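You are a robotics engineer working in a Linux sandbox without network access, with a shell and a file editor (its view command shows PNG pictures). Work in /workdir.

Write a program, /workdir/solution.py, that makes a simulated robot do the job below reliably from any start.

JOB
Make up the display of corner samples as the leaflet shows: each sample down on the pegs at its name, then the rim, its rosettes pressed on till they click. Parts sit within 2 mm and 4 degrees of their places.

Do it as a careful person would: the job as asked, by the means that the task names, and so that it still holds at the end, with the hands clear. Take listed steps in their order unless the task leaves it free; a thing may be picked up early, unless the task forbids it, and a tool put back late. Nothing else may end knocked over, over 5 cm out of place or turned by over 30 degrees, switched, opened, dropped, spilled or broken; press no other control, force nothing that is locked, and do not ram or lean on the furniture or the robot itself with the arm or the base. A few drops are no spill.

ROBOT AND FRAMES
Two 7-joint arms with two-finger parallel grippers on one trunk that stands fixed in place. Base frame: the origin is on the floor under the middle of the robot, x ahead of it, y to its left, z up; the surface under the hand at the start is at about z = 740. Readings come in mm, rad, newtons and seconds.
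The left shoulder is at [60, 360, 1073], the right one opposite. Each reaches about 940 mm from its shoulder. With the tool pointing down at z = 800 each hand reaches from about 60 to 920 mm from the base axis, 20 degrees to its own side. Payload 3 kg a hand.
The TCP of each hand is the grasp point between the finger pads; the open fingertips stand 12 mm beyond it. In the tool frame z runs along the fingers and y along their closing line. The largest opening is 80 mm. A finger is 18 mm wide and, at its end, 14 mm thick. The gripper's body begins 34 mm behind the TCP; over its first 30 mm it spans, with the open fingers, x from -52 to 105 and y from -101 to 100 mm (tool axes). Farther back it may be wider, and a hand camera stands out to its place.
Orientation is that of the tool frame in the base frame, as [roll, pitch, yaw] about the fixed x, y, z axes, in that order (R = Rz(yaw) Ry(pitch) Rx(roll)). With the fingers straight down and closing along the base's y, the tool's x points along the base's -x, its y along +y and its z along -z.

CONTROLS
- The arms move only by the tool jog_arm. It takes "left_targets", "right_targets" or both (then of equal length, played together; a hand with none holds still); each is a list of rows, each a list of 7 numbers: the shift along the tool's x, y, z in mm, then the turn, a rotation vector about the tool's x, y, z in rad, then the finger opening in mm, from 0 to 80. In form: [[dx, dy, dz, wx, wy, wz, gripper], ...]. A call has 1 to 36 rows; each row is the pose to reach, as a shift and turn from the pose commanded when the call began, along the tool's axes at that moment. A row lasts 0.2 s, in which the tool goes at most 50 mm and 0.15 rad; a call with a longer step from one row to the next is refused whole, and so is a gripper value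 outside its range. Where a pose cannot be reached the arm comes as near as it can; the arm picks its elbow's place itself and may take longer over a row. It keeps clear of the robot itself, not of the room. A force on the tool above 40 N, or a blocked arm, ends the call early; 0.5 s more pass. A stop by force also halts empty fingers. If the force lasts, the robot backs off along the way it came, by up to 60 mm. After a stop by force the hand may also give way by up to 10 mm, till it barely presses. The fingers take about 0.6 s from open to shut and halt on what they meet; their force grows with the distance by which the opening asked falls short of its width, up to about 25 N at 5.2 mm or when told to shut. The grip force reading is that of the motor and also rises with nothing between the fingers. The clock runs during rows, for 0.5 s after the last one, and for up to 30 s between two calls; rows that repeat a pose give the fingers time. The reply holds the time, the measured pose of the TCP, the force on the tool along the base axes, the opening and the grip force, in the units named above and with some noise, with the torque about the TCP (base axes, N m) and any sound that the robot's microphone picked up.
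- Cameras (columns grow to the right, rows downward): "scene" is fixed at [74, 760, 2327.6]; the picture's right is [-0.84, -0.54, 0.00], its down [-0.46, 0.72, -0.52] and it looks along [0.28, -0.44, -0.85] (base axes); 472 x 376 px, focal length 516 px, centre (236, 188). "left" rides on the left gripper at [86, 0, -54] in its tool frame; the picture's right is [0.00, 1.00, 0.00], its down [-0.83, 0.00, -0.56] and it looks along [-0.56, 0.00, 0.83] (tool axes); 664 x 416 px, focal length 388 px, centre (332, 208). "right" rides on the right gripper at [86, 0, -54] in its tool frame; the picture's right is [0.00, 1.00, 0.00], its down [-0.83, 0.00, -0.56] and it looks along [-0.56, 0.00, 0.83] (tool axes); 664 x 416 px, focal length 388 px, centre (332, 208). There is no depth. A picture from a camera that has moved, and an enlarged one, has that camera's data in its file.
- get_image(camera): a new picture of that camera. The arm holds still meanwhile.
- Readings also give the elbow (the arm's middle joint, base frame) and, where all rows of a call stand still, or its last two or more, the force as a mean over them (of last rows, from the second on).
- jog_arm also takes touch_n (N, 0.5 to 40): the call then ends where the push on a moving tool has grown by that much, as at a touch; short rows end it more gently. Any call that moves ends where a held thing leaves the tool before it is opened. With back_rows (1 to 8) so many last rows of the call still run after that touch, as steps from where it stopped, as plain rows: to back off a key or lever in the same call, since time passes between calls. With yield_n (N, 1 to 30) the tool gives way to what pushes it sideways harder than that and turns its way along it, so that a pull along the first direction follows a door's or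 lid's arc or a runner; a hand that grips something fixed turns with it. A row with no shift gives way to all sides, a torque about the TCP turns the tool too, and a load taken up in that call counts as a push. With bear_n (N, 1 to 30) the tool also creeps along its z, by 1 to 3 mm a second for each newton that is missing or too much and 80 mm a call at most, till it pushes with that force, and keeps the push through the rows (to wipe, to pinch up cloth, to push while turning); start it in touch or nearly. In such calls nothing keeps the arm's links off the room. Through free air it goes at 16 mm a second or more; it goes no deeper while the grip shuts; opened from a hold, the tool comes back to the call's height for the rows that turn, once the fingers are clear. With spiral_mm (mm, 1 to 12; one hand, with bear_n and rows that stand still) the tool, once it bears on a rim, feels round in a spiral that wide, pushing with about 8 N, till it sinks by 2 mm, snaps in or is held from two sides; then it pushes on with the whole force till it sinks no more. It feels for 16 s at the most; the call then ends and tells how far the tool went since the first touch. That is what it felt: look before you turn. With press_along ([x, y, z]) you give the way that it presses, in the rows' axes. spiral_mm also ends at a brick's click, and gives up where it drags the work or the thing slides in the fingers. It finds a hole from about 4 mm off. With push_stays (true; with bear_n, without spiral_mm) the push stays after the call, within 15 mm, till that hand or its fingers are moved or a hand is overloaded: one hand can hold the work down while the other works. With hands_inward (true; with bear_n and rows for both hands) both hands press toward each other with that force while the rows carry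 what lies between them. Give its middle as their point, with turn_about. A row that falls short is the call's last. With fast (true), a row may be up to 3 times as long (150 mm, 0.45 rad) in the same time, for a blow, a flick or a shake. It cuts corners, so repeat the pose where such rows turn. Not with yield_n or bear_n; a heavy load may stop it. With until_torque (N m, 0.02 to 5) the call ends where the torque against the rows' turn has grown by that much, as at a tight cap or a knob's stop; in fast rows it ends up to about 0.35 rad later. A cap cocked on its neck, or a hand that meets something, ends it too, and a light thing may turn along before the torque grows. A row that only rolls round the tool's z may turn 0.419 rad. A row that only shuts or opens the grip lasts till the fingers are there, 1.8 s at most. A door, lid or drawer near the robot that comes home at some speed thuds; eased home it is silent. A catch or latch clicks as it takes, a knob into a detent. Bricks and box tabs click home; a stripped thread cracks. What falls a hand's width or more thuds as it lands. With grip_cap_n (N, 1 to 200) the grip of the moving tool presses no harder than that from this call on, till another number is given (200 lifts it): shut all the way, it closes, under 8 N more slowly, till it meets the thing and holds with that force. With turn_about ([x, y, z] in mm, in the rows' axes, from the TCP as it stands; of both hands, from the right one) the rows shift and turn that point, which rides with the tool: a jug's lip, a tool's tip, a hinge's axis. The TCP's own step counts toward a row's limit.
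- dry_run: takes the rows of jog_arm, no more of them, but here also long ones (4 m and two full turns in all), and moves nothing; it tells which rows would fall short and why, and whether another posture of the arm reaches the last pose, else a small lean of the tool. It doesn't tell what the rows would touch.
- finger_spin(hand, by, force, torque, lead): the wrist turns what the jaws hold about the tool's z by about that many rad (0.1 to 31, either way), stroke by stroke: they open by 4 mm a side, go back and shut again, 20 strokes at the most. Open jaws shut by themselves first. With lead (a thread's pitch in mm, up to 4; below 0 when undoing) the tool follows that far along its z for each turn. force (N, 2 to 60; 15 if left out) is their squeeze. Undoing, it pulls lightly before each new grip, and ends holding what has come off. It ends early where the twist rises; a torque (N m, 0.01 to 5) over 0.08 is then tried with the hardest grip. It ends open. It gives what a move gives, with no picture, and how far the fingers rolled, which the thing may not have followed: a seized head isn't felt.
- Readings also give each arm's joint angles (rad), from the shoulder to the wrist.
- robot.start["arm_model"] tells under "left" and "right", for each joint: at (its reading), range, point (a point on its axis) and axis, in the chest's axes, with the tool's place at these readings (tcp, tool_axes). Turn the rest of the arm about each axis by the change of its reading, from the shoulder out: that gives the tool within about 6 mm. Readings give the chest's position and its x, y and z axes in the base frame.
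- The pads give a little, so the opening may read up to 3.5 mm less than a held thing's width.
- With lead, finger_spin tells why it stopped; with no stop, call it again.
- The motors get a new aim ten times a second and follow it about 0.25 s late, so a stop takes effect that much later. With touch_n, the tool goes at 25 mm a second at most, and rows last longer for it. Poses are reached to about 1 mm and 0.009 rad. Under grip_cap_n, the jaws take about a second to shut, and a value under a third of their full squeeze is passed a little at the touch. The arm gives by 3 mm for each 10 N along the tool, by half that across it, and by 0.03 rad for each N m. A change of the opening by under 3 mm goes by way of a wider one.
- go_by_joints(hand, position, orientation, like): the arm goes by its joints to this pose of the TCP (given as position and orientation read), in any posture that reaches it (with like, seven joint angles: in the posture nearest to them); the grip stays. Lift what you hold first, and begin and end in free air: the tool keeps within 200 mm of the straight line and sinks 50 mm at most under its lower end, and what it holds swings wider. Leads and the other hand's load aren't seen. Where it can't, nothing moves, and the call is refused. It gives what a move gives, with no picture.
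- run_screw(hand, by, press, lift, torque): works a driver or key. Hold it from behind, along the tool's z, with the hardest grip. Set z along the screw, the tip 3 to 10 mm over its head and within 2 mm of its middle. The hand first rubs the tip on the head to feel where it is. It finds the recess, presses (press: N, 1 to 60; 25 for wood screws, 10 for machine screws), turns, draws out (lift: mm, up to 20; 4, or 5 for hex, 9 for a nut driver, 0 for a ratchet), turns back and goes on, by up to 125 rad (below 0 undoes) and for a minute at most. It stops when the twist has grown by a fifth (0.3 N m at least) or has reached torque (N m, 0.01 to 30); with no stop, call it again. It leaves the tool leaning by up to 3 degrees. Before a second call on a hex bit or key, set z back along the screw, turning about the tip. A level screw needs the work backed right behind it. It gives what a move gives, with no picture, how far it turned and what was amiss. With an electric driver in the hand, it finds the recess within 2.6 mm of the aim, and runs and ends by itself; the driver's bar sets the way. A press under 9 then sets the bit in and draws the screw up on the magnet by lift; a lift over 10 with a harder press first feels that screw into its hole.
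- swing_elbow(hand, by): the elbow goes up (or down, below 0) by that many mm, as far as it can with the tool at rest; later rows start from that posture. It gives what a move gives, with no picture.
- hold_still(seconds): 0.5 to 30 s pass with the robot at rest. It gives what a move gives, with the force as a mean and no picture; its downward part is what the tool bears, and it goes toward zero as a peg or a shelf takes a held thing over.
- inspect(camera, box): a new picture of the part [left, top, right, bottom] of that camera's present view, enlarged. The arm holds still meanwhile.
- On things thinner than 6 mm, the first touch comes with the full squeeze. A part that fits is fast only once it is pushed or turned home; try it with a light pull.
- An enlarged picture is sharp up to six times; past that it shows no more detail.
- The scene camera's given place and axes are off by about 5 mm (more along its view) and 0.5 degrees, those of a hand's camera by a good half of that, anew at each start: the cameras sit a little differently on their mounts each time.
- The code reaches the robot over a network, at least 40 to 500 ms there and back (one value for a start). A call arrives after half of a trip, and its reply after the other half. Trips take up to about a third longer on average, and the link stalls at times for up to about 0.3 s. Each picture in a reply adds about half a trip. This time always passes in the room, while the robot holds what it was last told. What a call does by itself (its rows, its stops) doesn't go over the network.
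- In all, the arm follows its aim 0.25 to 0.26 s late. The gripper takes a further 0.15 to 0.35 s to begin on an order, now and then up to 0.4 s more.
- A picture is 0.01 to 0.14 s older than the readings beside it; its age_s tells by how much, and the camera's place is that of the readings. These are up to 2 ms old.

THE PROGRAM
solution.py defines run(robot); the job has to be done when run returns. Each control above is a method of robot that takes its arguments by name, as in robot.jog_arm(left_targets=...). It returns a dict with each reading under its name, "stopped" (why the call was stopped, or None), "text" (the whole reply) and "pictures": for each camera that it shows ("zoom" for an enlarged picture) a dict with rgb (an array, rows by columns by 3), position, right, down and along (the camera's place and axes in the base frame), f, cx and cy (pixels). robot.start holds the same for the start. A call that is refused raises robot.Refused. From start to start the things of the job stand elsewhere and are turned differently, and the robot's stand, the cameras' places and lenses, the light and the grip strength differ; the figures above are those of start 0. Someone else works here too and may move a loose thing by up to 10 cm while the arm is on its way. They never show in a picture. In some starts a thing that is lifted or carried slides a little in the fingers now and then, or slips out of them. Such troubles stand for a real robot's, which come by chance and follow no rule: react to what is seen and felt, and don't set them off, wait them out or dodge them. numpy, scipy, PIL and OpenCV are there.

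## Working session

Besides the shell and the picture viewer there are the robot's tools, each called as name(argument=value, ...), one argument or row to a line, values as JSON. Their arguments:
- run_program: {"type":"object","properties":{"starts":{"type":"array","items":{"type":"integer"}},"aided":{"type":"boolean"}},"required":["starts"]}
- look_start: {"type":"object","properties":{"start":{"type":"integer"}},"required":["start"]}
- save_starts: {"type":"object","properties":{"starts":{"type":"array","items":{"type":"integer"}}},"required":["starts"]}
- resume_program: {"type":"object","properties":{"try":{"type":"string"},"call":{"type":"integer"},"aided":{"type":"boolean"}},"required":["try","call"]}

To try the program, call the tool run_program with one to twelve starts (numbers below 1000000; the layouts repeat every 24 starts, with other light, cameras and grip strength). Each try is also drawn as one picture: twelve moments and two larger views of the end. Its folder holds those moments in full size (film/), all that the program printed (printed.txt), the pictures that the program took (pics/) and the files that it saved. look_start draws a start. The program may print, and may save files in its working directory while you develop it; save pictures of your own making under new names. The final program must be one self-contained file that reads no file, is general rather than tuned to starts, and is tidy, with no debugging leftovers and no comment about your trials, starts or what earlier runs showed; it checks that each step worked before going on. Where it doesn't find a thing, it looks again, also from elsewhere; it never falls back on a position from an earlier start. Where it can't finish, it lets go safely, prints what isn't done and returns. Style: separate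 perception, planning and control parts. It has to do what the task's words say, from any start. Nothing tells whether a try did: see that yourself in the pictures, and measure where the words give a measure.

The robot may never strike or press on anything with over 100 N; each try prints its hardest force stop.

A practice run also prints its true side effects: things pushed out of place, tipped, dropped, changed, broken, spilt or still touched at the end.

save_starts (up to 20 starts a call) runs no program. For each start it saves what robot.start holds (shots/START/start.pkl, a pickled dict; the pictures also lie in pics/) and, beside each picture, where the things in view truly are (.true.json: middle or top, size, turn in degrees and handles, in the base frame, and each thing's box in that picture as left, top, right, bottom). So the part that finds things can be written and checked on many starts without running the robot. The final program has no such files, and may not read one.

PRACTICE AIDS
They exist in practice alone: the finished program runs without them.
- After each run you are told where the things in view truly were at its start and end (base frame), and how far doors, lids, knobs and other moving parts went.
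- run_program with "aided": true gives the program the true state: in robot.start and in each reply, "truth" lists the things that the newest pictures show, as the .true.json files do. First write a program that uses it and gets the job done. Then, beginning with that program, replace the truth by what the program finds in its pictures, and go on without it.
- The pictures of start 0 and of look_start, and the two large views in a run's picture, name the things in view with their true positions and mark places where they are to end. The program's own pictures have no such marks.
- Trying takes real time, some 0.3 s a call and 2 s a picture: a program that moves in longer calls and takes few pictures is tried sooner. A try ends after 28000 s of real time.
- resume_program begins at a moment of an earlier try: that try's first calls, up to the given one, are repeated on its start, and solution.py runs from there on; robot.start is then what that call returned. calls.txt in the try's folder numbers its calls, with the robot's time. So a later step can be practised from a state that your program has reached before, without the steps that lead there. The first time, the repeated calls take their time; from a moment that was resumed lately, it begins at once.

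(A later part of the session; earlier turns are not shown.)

```bash
cd /workdir; cat src/45_plan.py
```

```text
# ======================================================================================
# Planning: grips, moves and routes
# ======================================================================================

@dataclass(frozen=True)
class Grip:
    width: float
    clearance: float      # of the fingertips over what the part lies on
    most_rise: float      # how much higher than that the fingers may take it


GRIPS = {"sample": Grip(LEG_WIDTH, 4.0, 3.0), "short": Grip(RAIL_WIDTH, 3.2, 4.5), "long": Grip(RAIL_WIDTH, 3.2, 4.5),
         "rosette": Grip(2 * ROSETTE_PROFILE[0][0], 2.7, 3.5)}
LEANS = np.array([0, 10, -10, 20, -20, 26, -26, 32, 37, 42, 47, 51]) * DEG      # about the closing line
SIDE_ROLL = 12 * DEG
SWEEPS = (0, 12, -12, 26, -26)      # how far one finger may draw a rosette along as the two shut
TIP_BEYOND, FINGER_HALF, WIDEST = 11.5, 9.0, 80
# The room that the open fingers leave round the part, the room round them, and what that costs.
PICK_ROOMS = ((8, 4, 0), (6, 2, 1.5), (3, 1, 5), (2, 0, 12))


@dataclass(eq=False)
class Hold:
    """A way to hold a part."""
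    spot: np.ndarray      # a frame under the gripped spot, in the part's frame; y is the closing line
    tool: np.ndarray      # the tool in the part's frame
    cost: float
    exact: bool           # whether the part's place in the hand is known well enough to seat it


def grip_spots(name):
    """Where a part can be gripped: (frame, cost, whether it may be seated so)."""
    if name == "rosette":
        return [(pose((ahead, 0, 0)), abs(ahead) / 3, ahead == 0) for ahead in (0, 3, -3, 5.5)]
    if name in SLOTS:
        # Near a leg's end, with the corner toward the camera, the fingers fit between neighbours.
        return [(flat_pose(*((along, 9) if leg == 0 else (9, along)), 0, (leg + back) * np.pi / 2),
                 0.3 * back + (70 - along) / 20, along == 70 and not back)
                for leg in (0, 1) for along in (70, 55, 40) for back in (0, 2)]
    # Beside a seated rail there is room for a finger only between the samples' ends.
    between = FIRST_TIP_Y - LEG * np.sqrt(0.5) - SLOT_PITCH * np.arange(0.5, 5)
    seating = [0, ROW_X] if name == "short" else abs(between)
    others = [0, 45, 90, 120, RAIL_LENGTH[name] / 2 - 32]
    return [(pose((along, 0, 0)), (along / 70) ** 2, exact) for exact, spots in ((True, seating), (False, others))
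            for along in sorted({sign * spot for spot in spots for sign in (1, -1)})]


@cache
def holds_of(name):
    holds = []
    for spot, cost, exact in grip_spots(name):
        for lean in LEANS:
            height = GRIPS[kind_of(name)].clearance + TIP_BEYOND * np.cos(lean) + FINGER_HALF * abs(np.sin(lean))
            tool = spot @ tool_pose(height * UP, 0, (0, lean, 0))
            inside = np.abs(apply(tool, HAND)[:, None] - SHAPES[name].boxes[:, :3]) < SHAPES[name].boxes[:, 3:] + 4
            if not inside.all(2).any():
                upright = name != "rosette" or abs(lean) < 27 * DEG
                holds.append(Hold(spot, tool, cost + (lean / (15 * DEG)) ** 2, exact and upright))
    if name == "rosette":       # one that has tumbled is met from the side, or even from below
        holds += [Hold(np.eye(4), tool_pose(5 * UP, 0, (0, lean * DEG, 0)) @ pose(-depth * UP), 8 + abs(lean) / 8, False)
                  for lean in (*range(-35, -70, -10), *range(57, 170, 8)) for depth in (5, 8)]
    return holds


def bite(name, tool):
    """How much of the part's wall the pads cover at most. tool: its pose in the part's frame."""
    if name != "rosette":
        return np.inf
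    wall = ROSETTE_PROFILE[1][1]
    x, _, z = apply(inverse(tool), np.linspace(0, wall, 20)[:, None] * UP).T
    return wall * np.mean((abs(x) < FINGER_HALF + 0.5) & (z < TIP_BEYOND))


def centred_between_pads(where, hold):
    """A part's pose in the tool's frame, once the pads have turned and pushed it to lie between them."""
    spot = where @ hold.spot @ pose(7 * UP)
    wanted = np.sign(spot[1, 1]) * np.array([0, 1, 0])
    turn = pose(turn=np.cross(spot[:3, 1], wanted))
    return pose(spot[:3, 3] * [1, 0, 1]) @ turn @ pose(-spot[:3, 3]) @ where


@dataclass(eq=False)
class Pick:
    side: str
    hold: Hold
    stance: np.ndarray    # the part's pose, of those that are alike the one that the hold refers to
    tool: np.ndarray
    opening: float
    cost: float
    square: bool          # whether the fingers meet the part just as the hold has it

    def follow(self, part, before):
        """Goes along with a new measure of the part. False if the change calls for a new plan."""
        change = part.pose @ inverse(before)
        if part.name == "rosette" and tilt_of(inverse(before) @ part.pose) < 10 * DEG:
            change = pose(part.middle - apply(before, part.shape.middle))
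        shift = (change @ self.tool - self.tool)[:3, 3]
        self.tool, self.stance = change @ self.tool, change @ self.stance
        return np.linalg.norm(shift) < 2.5 and np.linalg.norm(turn_of(change)) < 3 * DEG


@dataclass(eq=False)
class Ending:
    """A way to bring a part to its place."""
    side: str
    hold: Hold
    target: np.ndarray    # the part's pose when it is let go
    place: int
    cost: float


@dataclass(eq=False)
class Move:
    part: Part
    pick: Pick
    target: np.ndarray
    place: int = None     # None where the part is only set aside


@dataclass(eq=False)
class Load:
    """A part in the hand."""
    part: Part
    hold: Hold
    where: np.ndarray     # the part's pose in the tool's frame


def release_poses(name):
    """Poses about its seat at which a part may be let go, with their costs.

    A long rail may be let go once it is on the posts, where the hand can't follow it down.
    """
    poses = [(np.eye(4), 0)]
    if name == "long":
        poses += [(pose(rise * UP) @ pose(10 * UP, (roll * DEG, 0, 0)) @ pose(-10 * UP), 1 + abs(roll) / 3)
                  for rise, roll in ((4, 0), (4, 4), (4, -4), (8, 0), (8, 4), (8, -4), (8, 8), (8, -8))]
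    return poses


def put_downs(name, tool):
    """Where the tool may let go of a part, from where that will lie, with costs; level first.

    tool: its pose in the part's frame. Where the hand leans too far, the part is let go tilted.
    """
    shape = SHAPES[name]
    fingers = apply(raised(tool, -2), finger_points(round(GRIPS[kind_of(name)].width)))
    body, choices = np.vstack([shape.points, fingers]), []
    for angle in sorted(range(-112, 113, 8), key=abs):
        turn = pose(shape.middle, angle * DEG * tool[:3, 1]) @ pose(-shape.middle)
        turned = raised(turn @ tool, -apply(turn, body)[:, 2].min())
        if apply(turned, HAND)[:, 2].min() > 4:
            choices.append((turned, (angle / 5) ** 2))
    return choices


class Planner:
    def __init__(self, scene, reaches):
        self.scene, self.reaches = scene, reaches
        self.failed = []      # poses of the tool at which a grip went wrong

    # ---- taking a part up

    def pick_at(self, name, hold, stance, roll, sweep, room):
        """The tool's pose, opening and cost for this hold, and whether it meets the part squarely.

        The hand is rolled about the part, and stands aside by sweep. None if there is no room.
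        """
        grip = GRIPS[kind_of(name)]
        pivot = hold.spot @ pose(7 * UP)
        centred = stance @ pivot @ pose(turn=(roll, 0, 0)) @ inverse(pivot) @ hold.tool
        if sweep and abs(room.overlap(stance, [sweep * hold.tool[:3, 1]], 0)) > 2:
            return None
        for play, slack, cost in PICK_ROOMS:
            least = round(grip.width + 2 * play + 10 * abs(np.sin(roll)))
            opening = min(least + 2 * abs(sweep), WIDEST)
            tool = centred @ pose((0, np.sign(sweep) * (opening - least) / 2, 0))
            fingers = finger_points(opening, opening - grip.width if sweep else 0)
            rise = max(room.overlap(tool, fingers, slack) + 1.2, 0)
            if rise <= grip.most_rise:
                rise = max(room.overlap(tool, HAND, slack + 1) + 1, rise)
            tool = raised(tool, rise)
            if rise <= grip.most_rise and (lack := max(5 - bite(name, inverse(stance) @ tool), 0)) < 2.8:
                doubt = 6 * sum(np.linalg.norm(other[:3, 3] - tool[:3, 3]) < 12
                                and np.linalg.norm(turn_of(inverse(other) @ tool)) < 0.4 for other in self.failed)
                cost += rise + lack ** 2 + doubt + (roll / (6 * DEG)) ** 2 / 2 + np.sqrt(abs(sweep) / 4)
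                return tool, opening, cost, rise < 1 and abs(roll) < 0.01 and not sweep
        return None

    def picks(self, part, room, holds, awkward):
        """The free ways to take the part with these holds; awkward: also with the hand rolled or aside."""
        stances = part.pose @ likenesses(part.name)
        for hold in holds:
            tools = stances @ hold.tool
            spares = np.max([reach.spare(tools) for reach in self.reaches.values()], axis=0)
            for stance in stances[(spares > (-60 if awkward else 0)) & (tools[:, 2, 2] < -0.5)]:
                slant = np.arcsin((stance @ hold.spot)[2, 1])
                if not awkward:
                    ways = [(0, 0)]
                elif part.name == "rosette":
                    ways = [(-slant, sweep) for sweep in SWEEPS if abs(slant) < 0.2]
                else:
                    ways = [(roll, 0) for roll in {0, -slant / 2, -slant, SIDE_ROLL - slant, -SIDE_ROLL - slant}]
                for tool, opening, cost, square in filter(None, (
                        self.pick_at(part.name, hold, stance, *way, room) for way in ways)):
                    for side, reach in self.reaches.items():
                        if (strain := reach.strain(tool)) < np.inf:
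                            yield Pick(side, hold, stance, tool, opening, cost + hold.cost + strain, square)

    def difficulty(self, part):
        """The cost of the plainest way to take the part. One that lies on the board comes first."""
        if part.pose is None:
            return np.inf
        if self.scene.beyond_board(part.middle) < 0:
            return -1.0
        picks = self.picks(part, Room(self.scene, [part], firm=True), holds_of(part.name), tilt_of(part.pose) > 2 * DEG)
        return min((pick.cost for pick in picks), default=part.middle[0])

    # ---- putting it down

    def endings(self, part):
        """For each arm, hold and free place, the best way to seat the part."""
        room, name = Room(self.scene, [part]), part.name
        releases, release_costs = zip(*release_poses(name))
        gap = round(GRIPS[kind_of(name)].width)
        rooms = ((gap + 8, 3, 0), (gap, 1, 1))
        endings = []
        for place in self.scene.free_places(name):
            targets = (self.scene.seat(name, place) @ likenesses(name)[:, None] @ releases).reshape(-1, 4, 4)
            for hold in holds_of(name):
                for side, reach in self.reaches.items() if hold.exact else ():
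                    tools = targets @ hold.tool
                    costs = hold.cost + reach.strain(tools) + np.resize(release_costs, len(tools))
                    best = None
                    for k in np.argsort(costs):
                        if costs[k] >= (best.cost if best else np.inf):
                            break
                        extra = next((cost for opening, slack, cost in rooms
                                      if room.hand_fits(tools[k], opening, slack)), np.inf)
                        extra += 3 * (room.overlap(tools[k], HAND, 6) > -2)
                        if costs[k] + extra < (best.cost if best else np.inf):
                            best = Ending(side, hold, targets[k], place, costs[k] + extra)
                    endings += [best] if best else []
        return sorted(endings, key=lambda ending: ending.cost)

    def free_poses(self, part, room):
        """Poses on the bare table in front of the board with room round the part, and their costs."""
        scene = self.scene
        room_round = cv2.distanceTransform((room.heights < scene.table + 1).astype(np.uint8), cv2.DIST_L2, 5)
        x, y = np.mgrid[-350:-170:15, -480:481:15].reshape(2, -1)
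        middles = apply(scene.board, np.c_[x, y, np.full(len(x), -BOARD_THICKNESS)])
        outline = surface_points(part.shape.boxes * [1, 1, 0, 1, 1, 0], 20) - part.shape.middle * [1, 1, 0]
        poses, costs = [], []
        for yaw in np.arange(0, 360, 30 if part.name in RAIL_LENGTH else 45) * DEG:
            turn = flat_pose(0, 0, 0, yaw)
            around = room_round[tuple(scene.cells(middles[:, None] + apply(turn, outline)))].min(1)
            for middle, free in zip(middles[around > 18], around[around > 18]):
                poses.append(pose(middle) @ turn @ pose(-part.shape.middle * [1, 1, 0]))
                costs.append(max(36 - free, 0) / 3)
        return np.array(poses).reshape(-1, 4, 4), np.array(costs)

    def parking(self, part, grips, endings, room):
        """Where to set the part aside, so that it can be seated from there.

        grips: (side, tool at the start, tool in the part's frame at the end, cost).
        Gives the number of the grip to use, and the part's pose.
        """
        poses, costs = self.free_poses(part, room)
        onward = np.full(len(poses), 30.0)
        for ending in endings[:24]:
            tools = poses[:, None] @ likenesses(part.name)[::3 if part.name == "rosette" else 1] @ ending.hold.tool
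            way = np.linalg.norm(poses[:, :2, 3] - ending.target[:2, 3], axis=1) / 300
            onward = np.minimum(onward, ending.cost + way + self.reaches[ending.side].strain(tools).min(1))
        costs = costs + onward + np.linalg.norm(poses[:, :2, 3] - part.pose[:2, 3], axis=1) / 300
        totals = []
        for side, start, tool, cost in grips:
            reach = self.reaches[side]
            turn = abs(reach.twist(poses @ tool) - reach.twist(start))
            totals.append(cost + costs + reach.strain(poses @ tool) + (turn / np.pi) ** 2)
        totals = np.array(totals)
        opening = round(GRIPS[kind_of(part.name)].width + 14)
        for index in np.argsort(totals, axis=None)[:300]:
            i, j = np.unravel_index(index, totals.shape)
            tool = poses[j] @ grips[i][2]
            if (totals[i, j] < np.inf and room.overlap(tool, finger_points(opening), 6) < 2
                    and room.overlap(tool, HAND, 10) < -3):
                return i, poses[j]
        return None

    def refuge(self, side, load):
        """Where to set aside a part that is already in the hand. None if there is no room."""
        part = load.part
        held = inverse(load.where)
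        grips = [(side, part.pose @ held, tool, cost) for tool, cost in put_downs(part.name, held)[:3]]
        found = grips and self.parking(part, grips, self.endings(part), Room(self.scene, [part]))
        return found[1] if found else None

    def put_down(self, side, load, target):
        """The tool's pose at which to let the load go, so that it comes to lie at the target."""
        room, gap = Room(self.scene, [load.part]), round(GRIPS[kind_of(load.part.name)].width)
        tools = (target @ tool for tool, _ in put_downs(load.part.name, inverse(load.where))[:3])
        return next((tool for tool in tools if self.reaches[side].spare(tool) > 0
                     and room.hand_fits(raised(tool, 2), gap, 1)), None)

    # ---- what to do next

    def seating_move(self, part, endings, room):
        if tilt_of(part.pose) > 2 * DEG:
            return None
        best, move = np.inf, None
        picks = self.picks(part, room, list({ending.hold: 0 for ending in endings}), awkward=False)
        for pick in picks:
            for ending in endings:
                way = np.linalg.norm(ending.target[:2, 3] - part.middle[:2]) / 300
                cost = pick.cost + ending.cost - pick.hold.cost + way
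                if (pick.square and pick.hold is ending.hold and pick.side == ending.side and cost < best
                        and cost < endings[0].cost + 12):
                    best, move = cost, Move(part, pick, ending.target, ending.place)
        return move

    def parking_move(self, part, endings, room):
        plain = tilt_of(part.pose) < 2 * DEG and part.name != "rosette"
        picks = list(self.picks(part, room, holds_of(part.name), awkward=False)) if plain else []
        picks = picks or list(self.picks(part, room, holds_of(part.name), awkward=True))
        picks = [pick for side in SIDES
                 for pick in sorted((p for p in picks if p.side == side), key=lambda p: p.cost)[:10]]
        picks = [pick for pick in picks if put_downs(part.name, pick.hold.tool)]
        grips = [(pick.side, pick.tool, put_downs(part.name, pick.hold.tool)[0][0], pick.cost) for pick in picks]
        found = grips and self.parking(part, grips, endings, room)
        return Move(part, picks[found[0]], found[1]) if found else None

    def neighbours(self, points, distance, waiting):
        """The loose parts within that distance of the points, nearest first."""
        apart = {other: other.distance(points) for other in self.scene.known(waiting) if other.place is None}
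        return sorted((other for other in apart if apart[other] < distance), key=apart.get)

    def suspects(self, part, waiting):
        """The loose parts beside the grips that went wrong on this one, once there are several."""
        spots = [tool[:3, 3] for tool in self.failed if part.distance([tool[:3, 3]]) < 15]
        return self.neighbours(spots, 45, waiting) if spots[1:] else []

    def forget_grips(self, part):
        """With this part gone, the grips that went wrong beside it may work."""
        self.failed = [tool for tool in self.failed if part.distance([tool[:3, 3]]) > 45]

    def hindrances(self, part, waiting):
        """The fewest loose parts, nearest first, without which this one could be taken."""
        near = self.neighbours(apply(part.pose, part.shape.skin), 60, waiting)
        for group in [[other] for other in near] + [near] * (len(near) > 1):
            room = Room(self.scene, [part, *group], firm=True)
            holds = [hold for hold in holds_of(part.name) if hold.cost < 5]
            if any(self.picks(part, room, holds, awkward=tilt_of(part.pose) > 2 * DEG)):
                yield from group

    def squatters(self, part):
        """The other loose parts that lie on a free place of this one."""
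        seats = [self.scene.seat(part.name, place) for place in self.scene.free_places(part.name)]
        return [other for other in self.scene.known([part]) if other.place is None and any(
            covered_share(other.shape, other.pose, part.shape, seat)
            or covered_share(part.shape, seat, other.shape, other.pose) for seat in seats)]

    def next_move(self, part, waiting=()):
        """The move that seats the part or, failing that, brings that nearer. None if there is none.

        waiting: the parts that this one is in the way of; it is then only set aside.
        """
        def first_of(others):
            return next(filter(None, (self.next_move(other, [*waiting, part]) for other in others)), None)

        if not waiting and (squatters := self.squatters(part)):
            return first_of(squatters)
        room, endings = Room(self.scene, [part], firm=True), self.endings(part)
        return (first_of(self.suspects(part, [*waiting, part]))
                or (not waiting and self.seating_move(part, endings, room))
                or self.parking_move(part, endings, room)
                or first_of(self.hindrances(part, [*waiting, part])))

    # ---- routes and poses for the empty hand

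    def route(self, side, start, goal, opening, load=None):
        """A free way to the goal: for each leg its end, and whether the arm may swing there by its joints."""
        reach, scene = self.reaches[side], self.scene
        room = Room(scene, [load.part] if load else [])
        points = np.vstack([HAND, surface_points(finger_boxes(opening), 8)]
                           + ([apply(load.where, surface_points(load.part.shape.boxes, 10))] if load else []))

        def in_the_open(tool):
            x, y, _ = apply(inverse(scene.board), tool[:3, 3])
            return pose(scene.board[:3, :3] @ [min(x, -130) - x, np.clip(y, -250, 250) - y, 0]) @ tool

        def drawn_back(tool):
            return pose(-110 * unit(tool[:3, 2] * [1, 1, 0] + 0.2 * scene.board[:3, 0])) @ tool

        def leg(a, b):
            """Its cost, and whether it is a swing."""
            line = reach.path(a, b, 20, 0.08)
            if len(line) > 2 and all(room.overlap(tool, points, 20) < -12
                                     for tool in reach.swing(reach.joints_for(a), reach.joints_for(b))):
                return len(line) + 8 + 10 * max(-reach.spare(b), 0), True
            if any(room.overlap(tool, points, 1) > -4 for tool in line):
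                return np.inf, False
            return 5 * len(line) + np.maximum(-reach.spare(np.array(line)), 0).sum(), False

        best, legs = np.inf, None
        for height in scene.table + np.array([0, 85, 130, 200]):
            first, last = (raised(tool, max(height - tool[2, 3], 0)) for tool in (start, goal))
            rises = (first[2, 3] - start[2, 3], last[2, 3] - goal[2, 3])
            climb = sum(6 + rise / (2.5 if load else 10) for rise in rises if rise)     # a load may slip: keep it low
            detours = [in_the_open(first), in_the_open(last), drawn_back(first), drawn_back(last)]
            for via in ([], *zip(detours), detours[:2]):
                stops = [first, *via, last]
                least = sum(len(reach.path(a, b, 20, 0.08)) + 4 for a, b in zip(stops, stops[1:]))
                if climb + least + 4 < best:
                    costs, swings = zip(*map(leg, stops, stops[1:]))
                    if climb + sum(costs) < best:
                        best, legs = climb + sum(costs), list(zip([*stops, goal], [False, *swings, False]))
        return legs

    def lookout(self, side, mount, point, distance, yaw, pitch):
        """A free pose, as near as may be to the one asked, from which the camera looks at the point."""
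        room, choices = Room(self.scene), []
        for turn in np.arange(-180, 180, 30):
            for tilt in (30, 15, 0, -15, -30):
                for farther in (1, 1.25, 1.6):
                    tool = look_pose(mount, point, distance * farther, yaw + turn * DEG, tilt * DEG)
                    cost = (abs(turn) / 30 + abs(tilt - pitch / DEG) / 12 + 5 * (farther - 1)
                            + self.reaches[side].strain(tool))
                    choices.append((cost, tool))
        for cost, tool in sorted(choices, key=lambda choice: choice[0]):
            if (cost < np.inf and room.overlap(tool, HAND, 20) < -20
                    and room.overlap(tool, finger_points(80), 20) < -20):
                return tool
        return None

    def press_pose(self, point, handy):
        """The arm, the handy one if it can, and the pose with which the shut fingertips rest on that point."""
        room, choices = Room(self.scene), []
        for yaw in np.arange(0, 360, 30) * DEG:
            for lean in LEANS[:5]:
                lowest_edge = pose((-FINGER_HALF * np.sign(lean), 0, TIP_BEYOND))
                tool = flat_pose(*point, yaw) @ tool_pose((0, 0, 0), 0, (0, lean, 0)) @ inverse(lowest_edge)
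                choices += [(reach.strain(tool) + (lean / (8 * DEG)) ** 2 + (side != handy), side, tool)
                            for side, reach in self.reaches.items()]
        for cost, side, tool in sorted(choices, key=lambda choice: choice[0]):
            if cost < np.inf and room.hand_fits(raised(tool, 1.5), 0, 3):
                return side, tool
        return None


def look_pose(mount, point, distance, yaw, pitch):
    """The tool's pose at which its camera has the point in the middle of its picture."""
    tool = flat_pose(0, 0, 0, yaw) @ pose(turn=(0, pitch, 0)) @ DOWN
    tool[:3, 3] = point - apply(tool @ mount, (0, 0, distance))
    return tool
```

```bash
cd /workdir; cat src/40_reach.py src/50_arm.py
```

```text
# ======================================================================================
# Planning: what a hand can reach, and what it would touch
# ======================================================================================

SIDES = ("left", "right")
SIDE_SIGN = {"left": 1, "right": -1}            # which way along y each arm stands
DOWN = np.diag([-1.0, 1.0, -1.0, 1.0])          # the tool with its fingers straight down
UPPER_ARM, FOREARM, FOREARM_BEND, WRIST_ASIDE, WRIST_BACK = 326.5, 392.5, 12 * DEG, 88.0, 207.0
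LEAST_STRETCH, MOST_ROLL, LEAST_BEND = 205.0, 50 * DEG, -20 * DEG
TWIST_RANGE = (-114 * DEG, 204 * DEG)
MID_TWIST = np.mean(TWIST_RANGE)
NEAR_POSE = np.array([0.5, 0.5, 0.5, 90.0])     # bounds on the columns of the difference of two poses


def tool_pose(position, yaw, lean=(0, 0, 0)):
    """The tool pointing down, turned by yaw and then leant by a level rotation vector."""
    return pose(position, lean) @ pose(turn=yaw * UP) @ DOWN


def tool_yaw(tools):
    return np.arctan2(-tools[..., 1, 0] - tools[..., 0, 1], tools[..., 1, 1] - tools[..., 0, 0])


def tool_lean(tool):
    axis = np.cross(-UP, tool[:3, 2])
    return unit(axis) * np.arctan2(np.linalg.norm(axis), -tool[2, 2])


class Reach:
    """One arm's joints and range. Its twist is the tool's turn about its own axis, counted inward."""

    def __init__(self, side, readings):
        model = readings["arm_model"][side]
        chest, tool = np.eye(4), np.eye(4)
        chest[:3] = np.c_[np.transpose(readings["chest axes"]), readings["chest position"]]
        tool[:3] = np.c_[np.transpose(model["tool_axes"]), model["tcp"]]
        self.side, self.tool = side, chest @ tool
        self.at, self.limits = np.array(model["at"]), np.transpose(model["range"])
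        self.points, self.axes = apply(chest, model["point"]), unit(model["axis"] @ chest[:3, :3].T)
        self.shoulder = self.points[0]
        self.missed = []      # poses that the arm has failed to reach

    def links(self, joints):
        """How each link stands at these joint angles, from where the model has it."""
        turns = (pose(point, axis * angle) @ pose(-point)
                 for point, axis, angle in zip(self.points, self.axes, joints - self.at))
        return list(accumulate(turns, np.matmul))

    def joints_for(self, tool):
        """The joint angles for that pose, with the elbow on top and the forearm hardly rolled."""
        x, y, _ = self.wrist(tool)
        joints = np.array([np.arctan2(y, x) * self.axes[0, 2], 0.4, 0, 1.9, 0, 0.8, -self.twist(tool)])
        pull = np.diag([0, 0, 20, 0, 3, 0, 0])
        for _ in range(10):
            links = self.links(joints)
            now = links[-1] @ self.tool
            axes = np.array([link[:3, :3] @ axis for link, axis in zip(links, self.axes)])
            levers = now[:3, 3] - [apply(link, point) for link, point in zip(links, self.points)]
            rates = np.vstack([np.cross(axes, levers).T, 200 * axes.T, pull, 5 * np.eye(7)])
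            miss = np.r_[(tool - now)[:3, 3], 200 * turn_of(tool @ inverse(now)), -pull @ joints, np.zeros(7)]
            joints = np.clip(joints + np.clip(np.linalg.lstsq(rates, miss)[0], -0.4, 0.4), *self.limits)
        return joints

    def swing(self, start, goal):
        """The tool's poses while the joints turn evenly from the one set of angles to the other."""
        count = int(np.abs((goal - start) * [25, 25, 15, 20, 12, 12, 8]).max()) + 2
        return [self.links(joints)[-1] @ self.tool for joints in np.linspace(start, goal, count)]

    def wrist(self, tools):
        """The way from the shoulder to the last joint."""
        return tools[..., :3, 3] - WRIST_BACK * tools[..., :3, 2] - self.shoulder

    def posture(self, tools, near=MID_TWIST):
        """For each pose the arm's stretch, its forearm's roll, and its wrist's bend and twist."""
        wrist, along = self.wrist(tools), tools[..., :3, 2]
        aside = unit(np.cross(along, wrist))
        outward = np.cross(aside, along)
        centre = wrist - WRIST_ASIDE * outward
        stretch = np.linalg.norm(centre, axis=-1)
        corner = np.arccos(np.minimum((stretch ** 2 + FOREARM ** 2 - UPPER_ARM ** 2) / (2 * stretch * FOREARM), 1))
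        slope = (np.arcsin(centre[..., 2] / stretch) - corner - FOREARM_BEND)[..., None]
        forearm = unit(centre * [1, 1, 0]) * np.cos(slope) + UP * np.sin(slope)
        ahead, across = (forearm * outward).sum(-1), (forearm * aside).sum(-1)
        roll = np.arctan2(across * np.sign(ahead), abs(ahead) + 0.03)
        x, y = ((outward * tools[..., :3, k]).sum(-1) for k in (0, 1))
        bend = np.arctan2(ahead, (forearm * along).sum(-1))
        return stretch, roll, bend, nearest_angle(SIDE_SIGN[self.side] * (np.arctan2(y, -x) - roll), near)

    def twist(self, tools, near=MID_TWIST):
        return self.posture(tools, near)[3]

    def yaw(self, tool, near):
        """The tool's yaw with as many whole turns as the wrist has there."""
        x, y, _ = self.wrist(tool)
        return nearest_angle(tool_yaw(tool), np.arctan2(y, x) - SIDE_SIGN[self.side] * self.twist(tool, near))

    def spare(self, tools):
        """How far inside the arm's range each pose lies; a degree at the wrist counts as 2 mm."""
        stretch, roll, bend, twist = self.posture(tools)
        own_half = SIDE_SIGN[self.side] * tools[..., 1, 3] + 0.6 * tools[..., 0, 3] - 130
        lengths = [UPPER_ARM + FOREARM - stretch, (stretch - LEAST_STRETCH) / 2, own_half]
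        angles = [twist - TWIST_RANGE[0], TWIST_RANGE[1] - twist, MOST_ROLL - abs(roll), bend - LEAST_BEND]
        return np.minimum(np.min(lengths, axis=0), 2 * np.min(angles, axis=0) / DEG)

    def strain(self, tools):
        """A cost that grows toward the edge of the range and near missed poses, and is infinite beyond."""
        spare = self.spare(tools)
        doubt = sum(8 * (abs(tools - missed) < NEAR_POSE).all((-2, -1)) for missed in self.missed)
        return np.where(spare < 3, np.inf, (np.maximum(50 - spare, 0) / 25) ** 2 + doubt)

    def path(self, start, goal, step, turn_step, twist=MID_TWIST):
        """Poses on the straight way to the goal, turning the way that the wrist's range allows."""
        ends = [np.r_[tool[:3, 3], self.yaw(tool, near), tool_lean(tool)]
                for tool, near in ((start, twist), (goal, MID_TWIST))]
        change = ends[1] - ends[0]
        turn = abs(change[3]) + np.linalg.norm(change[4:])
        count = int(max(np.linalg.norm(change[:3]) / step, turn / turn_step)) + 1
        return [tool_pose(v[:3], v[3], v[4:]) for v in np.linspace(*ends, count + 1)[1:]]


# The gripper's body with its camera, and the wrist, in the tool's frame.
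HAND = np.vstack([
    surface_points([box((-19, 19), (-94, 94), (-44, -34)), box((-22, 22), (-102, 102), (-70, -44)),
                    box((-53, -22), (-18, 18), (-84, -47)), box((76, 108), (-14, 14), (-85, -49))], 10),
    surface_points([box((-27, 27), (-102, 102), (-135, -70)), box((27, 76), (-8, 8), (-100, -65))], 20),
    *[circle(0, 0, z, 48, 12) for z in range(-300, -100, 24)], circle(0, 0, -105, 48, 24)])


@cache
def finger_points(gap, travel=0):
    """Points on the fingers at that gap, and on their way while it narrows by travel."""
    boxes = finger_boxes(gap - travel / 2) + [0, 0, 0, 0, travel / 4, 0]
    return np.vstack([surface_points(boxes[:2], 3.7), surface_points(boxes[2:], 6)])


class Room:
    """The scene's heights, for asking whether something fits."""

    def __init__(self, scene, without=(), firm=False):
        self.scene, self.heights, self.widened = scene, scene.heights(without, firm), {}

    def overlap(self, where, points, slack):
        """By how much these points must rise to be clear of all that is within slack of them."""
        if slack not in self.widened:
            outline = cv2.MORPH_ELLIPSE if slack < 8 else cv2.MORPH_RECT
            self.widened[slack] = cv2.dilate(self.heights,
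                                             cv2.getStructuringElement(outline, (2 * slack + 1,) * 2))
        points = apply(where, points)
        return (self.widened[slack][tuple(self.scene.cells(points))] - points[:, 2]).max()

    def hand_fits(self, tool, gap, slack):
        return (self.overlap(tool, finger_points(gap), slack) < -0.5
                and self.overlap(tool, HAND, slack + 1) < -1)


# ======================================================================================
# Control: one arm
# ======================================================================================

class Setback(Exception):
    """A step went wrong. The job can go on after a new look, near the point if one is given."""

    def __init__(self, what, point=None):
        super().__init__(what)
        self.point = point


class Stop(Exception):
    """The job can't go on."""


class Link:
    """The robot, its newest readings, and the sounds that it has picked up."""

    def __init__(self, robot):
        self.robot, self.readings, self.heard = robot, dict(robot.start), ""

    def call(self, control, **arguments):
        try:
            reply = getattr(self.robot, control)(**arguments)
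        except self.robot.Refused as refusal:
            raise Setback(f"{control} was refused: {refusal}") from refusal
        self.readings.update(reply)
        self.heard += reply.get("heard") or ""
        return reply


class Arm:
    MAX_ROWS, MAX_TURN = 19, 0.13
    GIVE = 0.3        # mm for each newton along the tool

    def __init__(self, link, side):
        self.link, self.side = link, side
        self.reach = Reach(side, link.readings)
        self.opening = float(np.clip(self.gap, 0, 80))
        self.load = None
        self.camera = camera_from([(self.pose, stated_camera(link.readings["pictures"][side]))])

    def reading(self, name):
        return np.array(self.link.readings[f"{self.side}_{name}"], float)

    @property
    def pose(self):
        return pose(self.reading("position"),
                    Rotation.from_euler("xyz", self.reading("orientation")).as_rotvec())

    @property
    def gap(self):
        return float(self.reading("finger_gap"))

    def above(self, target):
        return self.pose[2, 3] - target[2, 3]

    def miss(self, target):
        """How far the tool is from the target, in mm and rad."""
        error = inverse(self.pose) @ target
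        return np.linalg.norm(error[:3, 3]), np.linalg.norm(turn_of(error))

    def jog(self, poses, **options):
        steps = [inverse(self.pose) @ where for where in poses]
        rows = [[*map(float, np.r_[step[:3, 3], turn_of(step)]), self.opening] for step in steps]
        return self.link.call("jog_arm", **{f"{self.side}_targets": rows}, **options)

    def path_to(self, target, step):
        return self.reach.path(self.pose, target, step, self.MAX_TURN, -self.reading("joint angles")[6])

    def move(self, target, opening=None, step=40.0, rest=1, **options):
        """Goes straight to the target and rests there for some rows. Gives the last reply."""
        if opening is not None:
            self.opening = float(opening)
        for _ in range(6):
            path = self.path_to(target, step)
            last = len(path) <= self.MAX_ROWS
            reply = self.jog(path + [target] * rest if last else path[:self.MAX_ROWS], **options)
            if last or reply["stopped"]:
                break
        return reply

    def swing(self, target):
        """Goes to the target by the joints, which brings the elbow back on top. Gives the last reply."""
        try:
            return self.link.call("go_by_joints", hand=self.side, position=target[:3, 3].tolist(),
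                                  orientation=Rotation.from_matrix(target[:3, :3]).as_euler("xyz").tolist(),
                                  like=self.reach.joints_for(target).tolist())
        except Setback:
            return self.move(target, step=25)

    def lower(self, depth, touch):
        """Goes straight down, slowly at the end, till the push reaches touch."""
        depths = np.r_[np.arange(5, depth - 6, 5), np.arange(depth, max(depth - 8, 0), -2)[::-1], depth]
        return self.jog([raised(self.pose, -d) for d in depths], touch_n=touch)

    def feel_in(self, force):
        """Bears down and rubs in a spiral, till what is under the tool sinks."""
        self.jog([self.pose] * 4, bear_n=force, spiral_mm=4, press_along=(-self.pose[2, :3]).tolist())

    def ease(self):
        """Takes back most of the push with which the tool bears down."""
        push = self.reading("contact_force")[2]
        if push > 5:
            self.jog([raised(self.pose, self.GIVE * (push - 3))])

    def align(self, target, points, tolerance):
        """Corrects the tool's pose till these points on it stand over their places. Gives what is left."""
        for attempt in range(6):
            miss = np.linalg.norm((apply(self.pose, points) - apply(target, points)) * [1, 1, 0.3], axis=1).max()
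            if miss < tolerance * (1 + 0.15 * attempt) or attempt == 5:
                return miss
            if self.move(target, step=10, rest=2)["stopped"]:
                return np.inf

    def set_fingers(self, opening):
        """Opens or shuts the fingers and waits till they have come to rest."""
        self.opening = float(opening)
        for _ in range(4):
            self.link.call("jog_arm", **{f"{self.side}_targets": [[0.0] * 6 + [self.opening]] * 2})
            if abs(self.gap - opening) < 1.5 or self.reading("gripper_force") > 10:
                break

    def look(self, zoom=None):
        """A view from the hand's camera; zoom is a box of its picture to enlarge."""
        if zoom is None:
            picture = self.link.call("get_image", camera=self.side)["pictures"][self.side]
        else:
            picture = self.link.call("inspect", camera=self.side, box=zoom)["pictures"]["zoom"]
        return View(picture, self.camera, self.gap)
```

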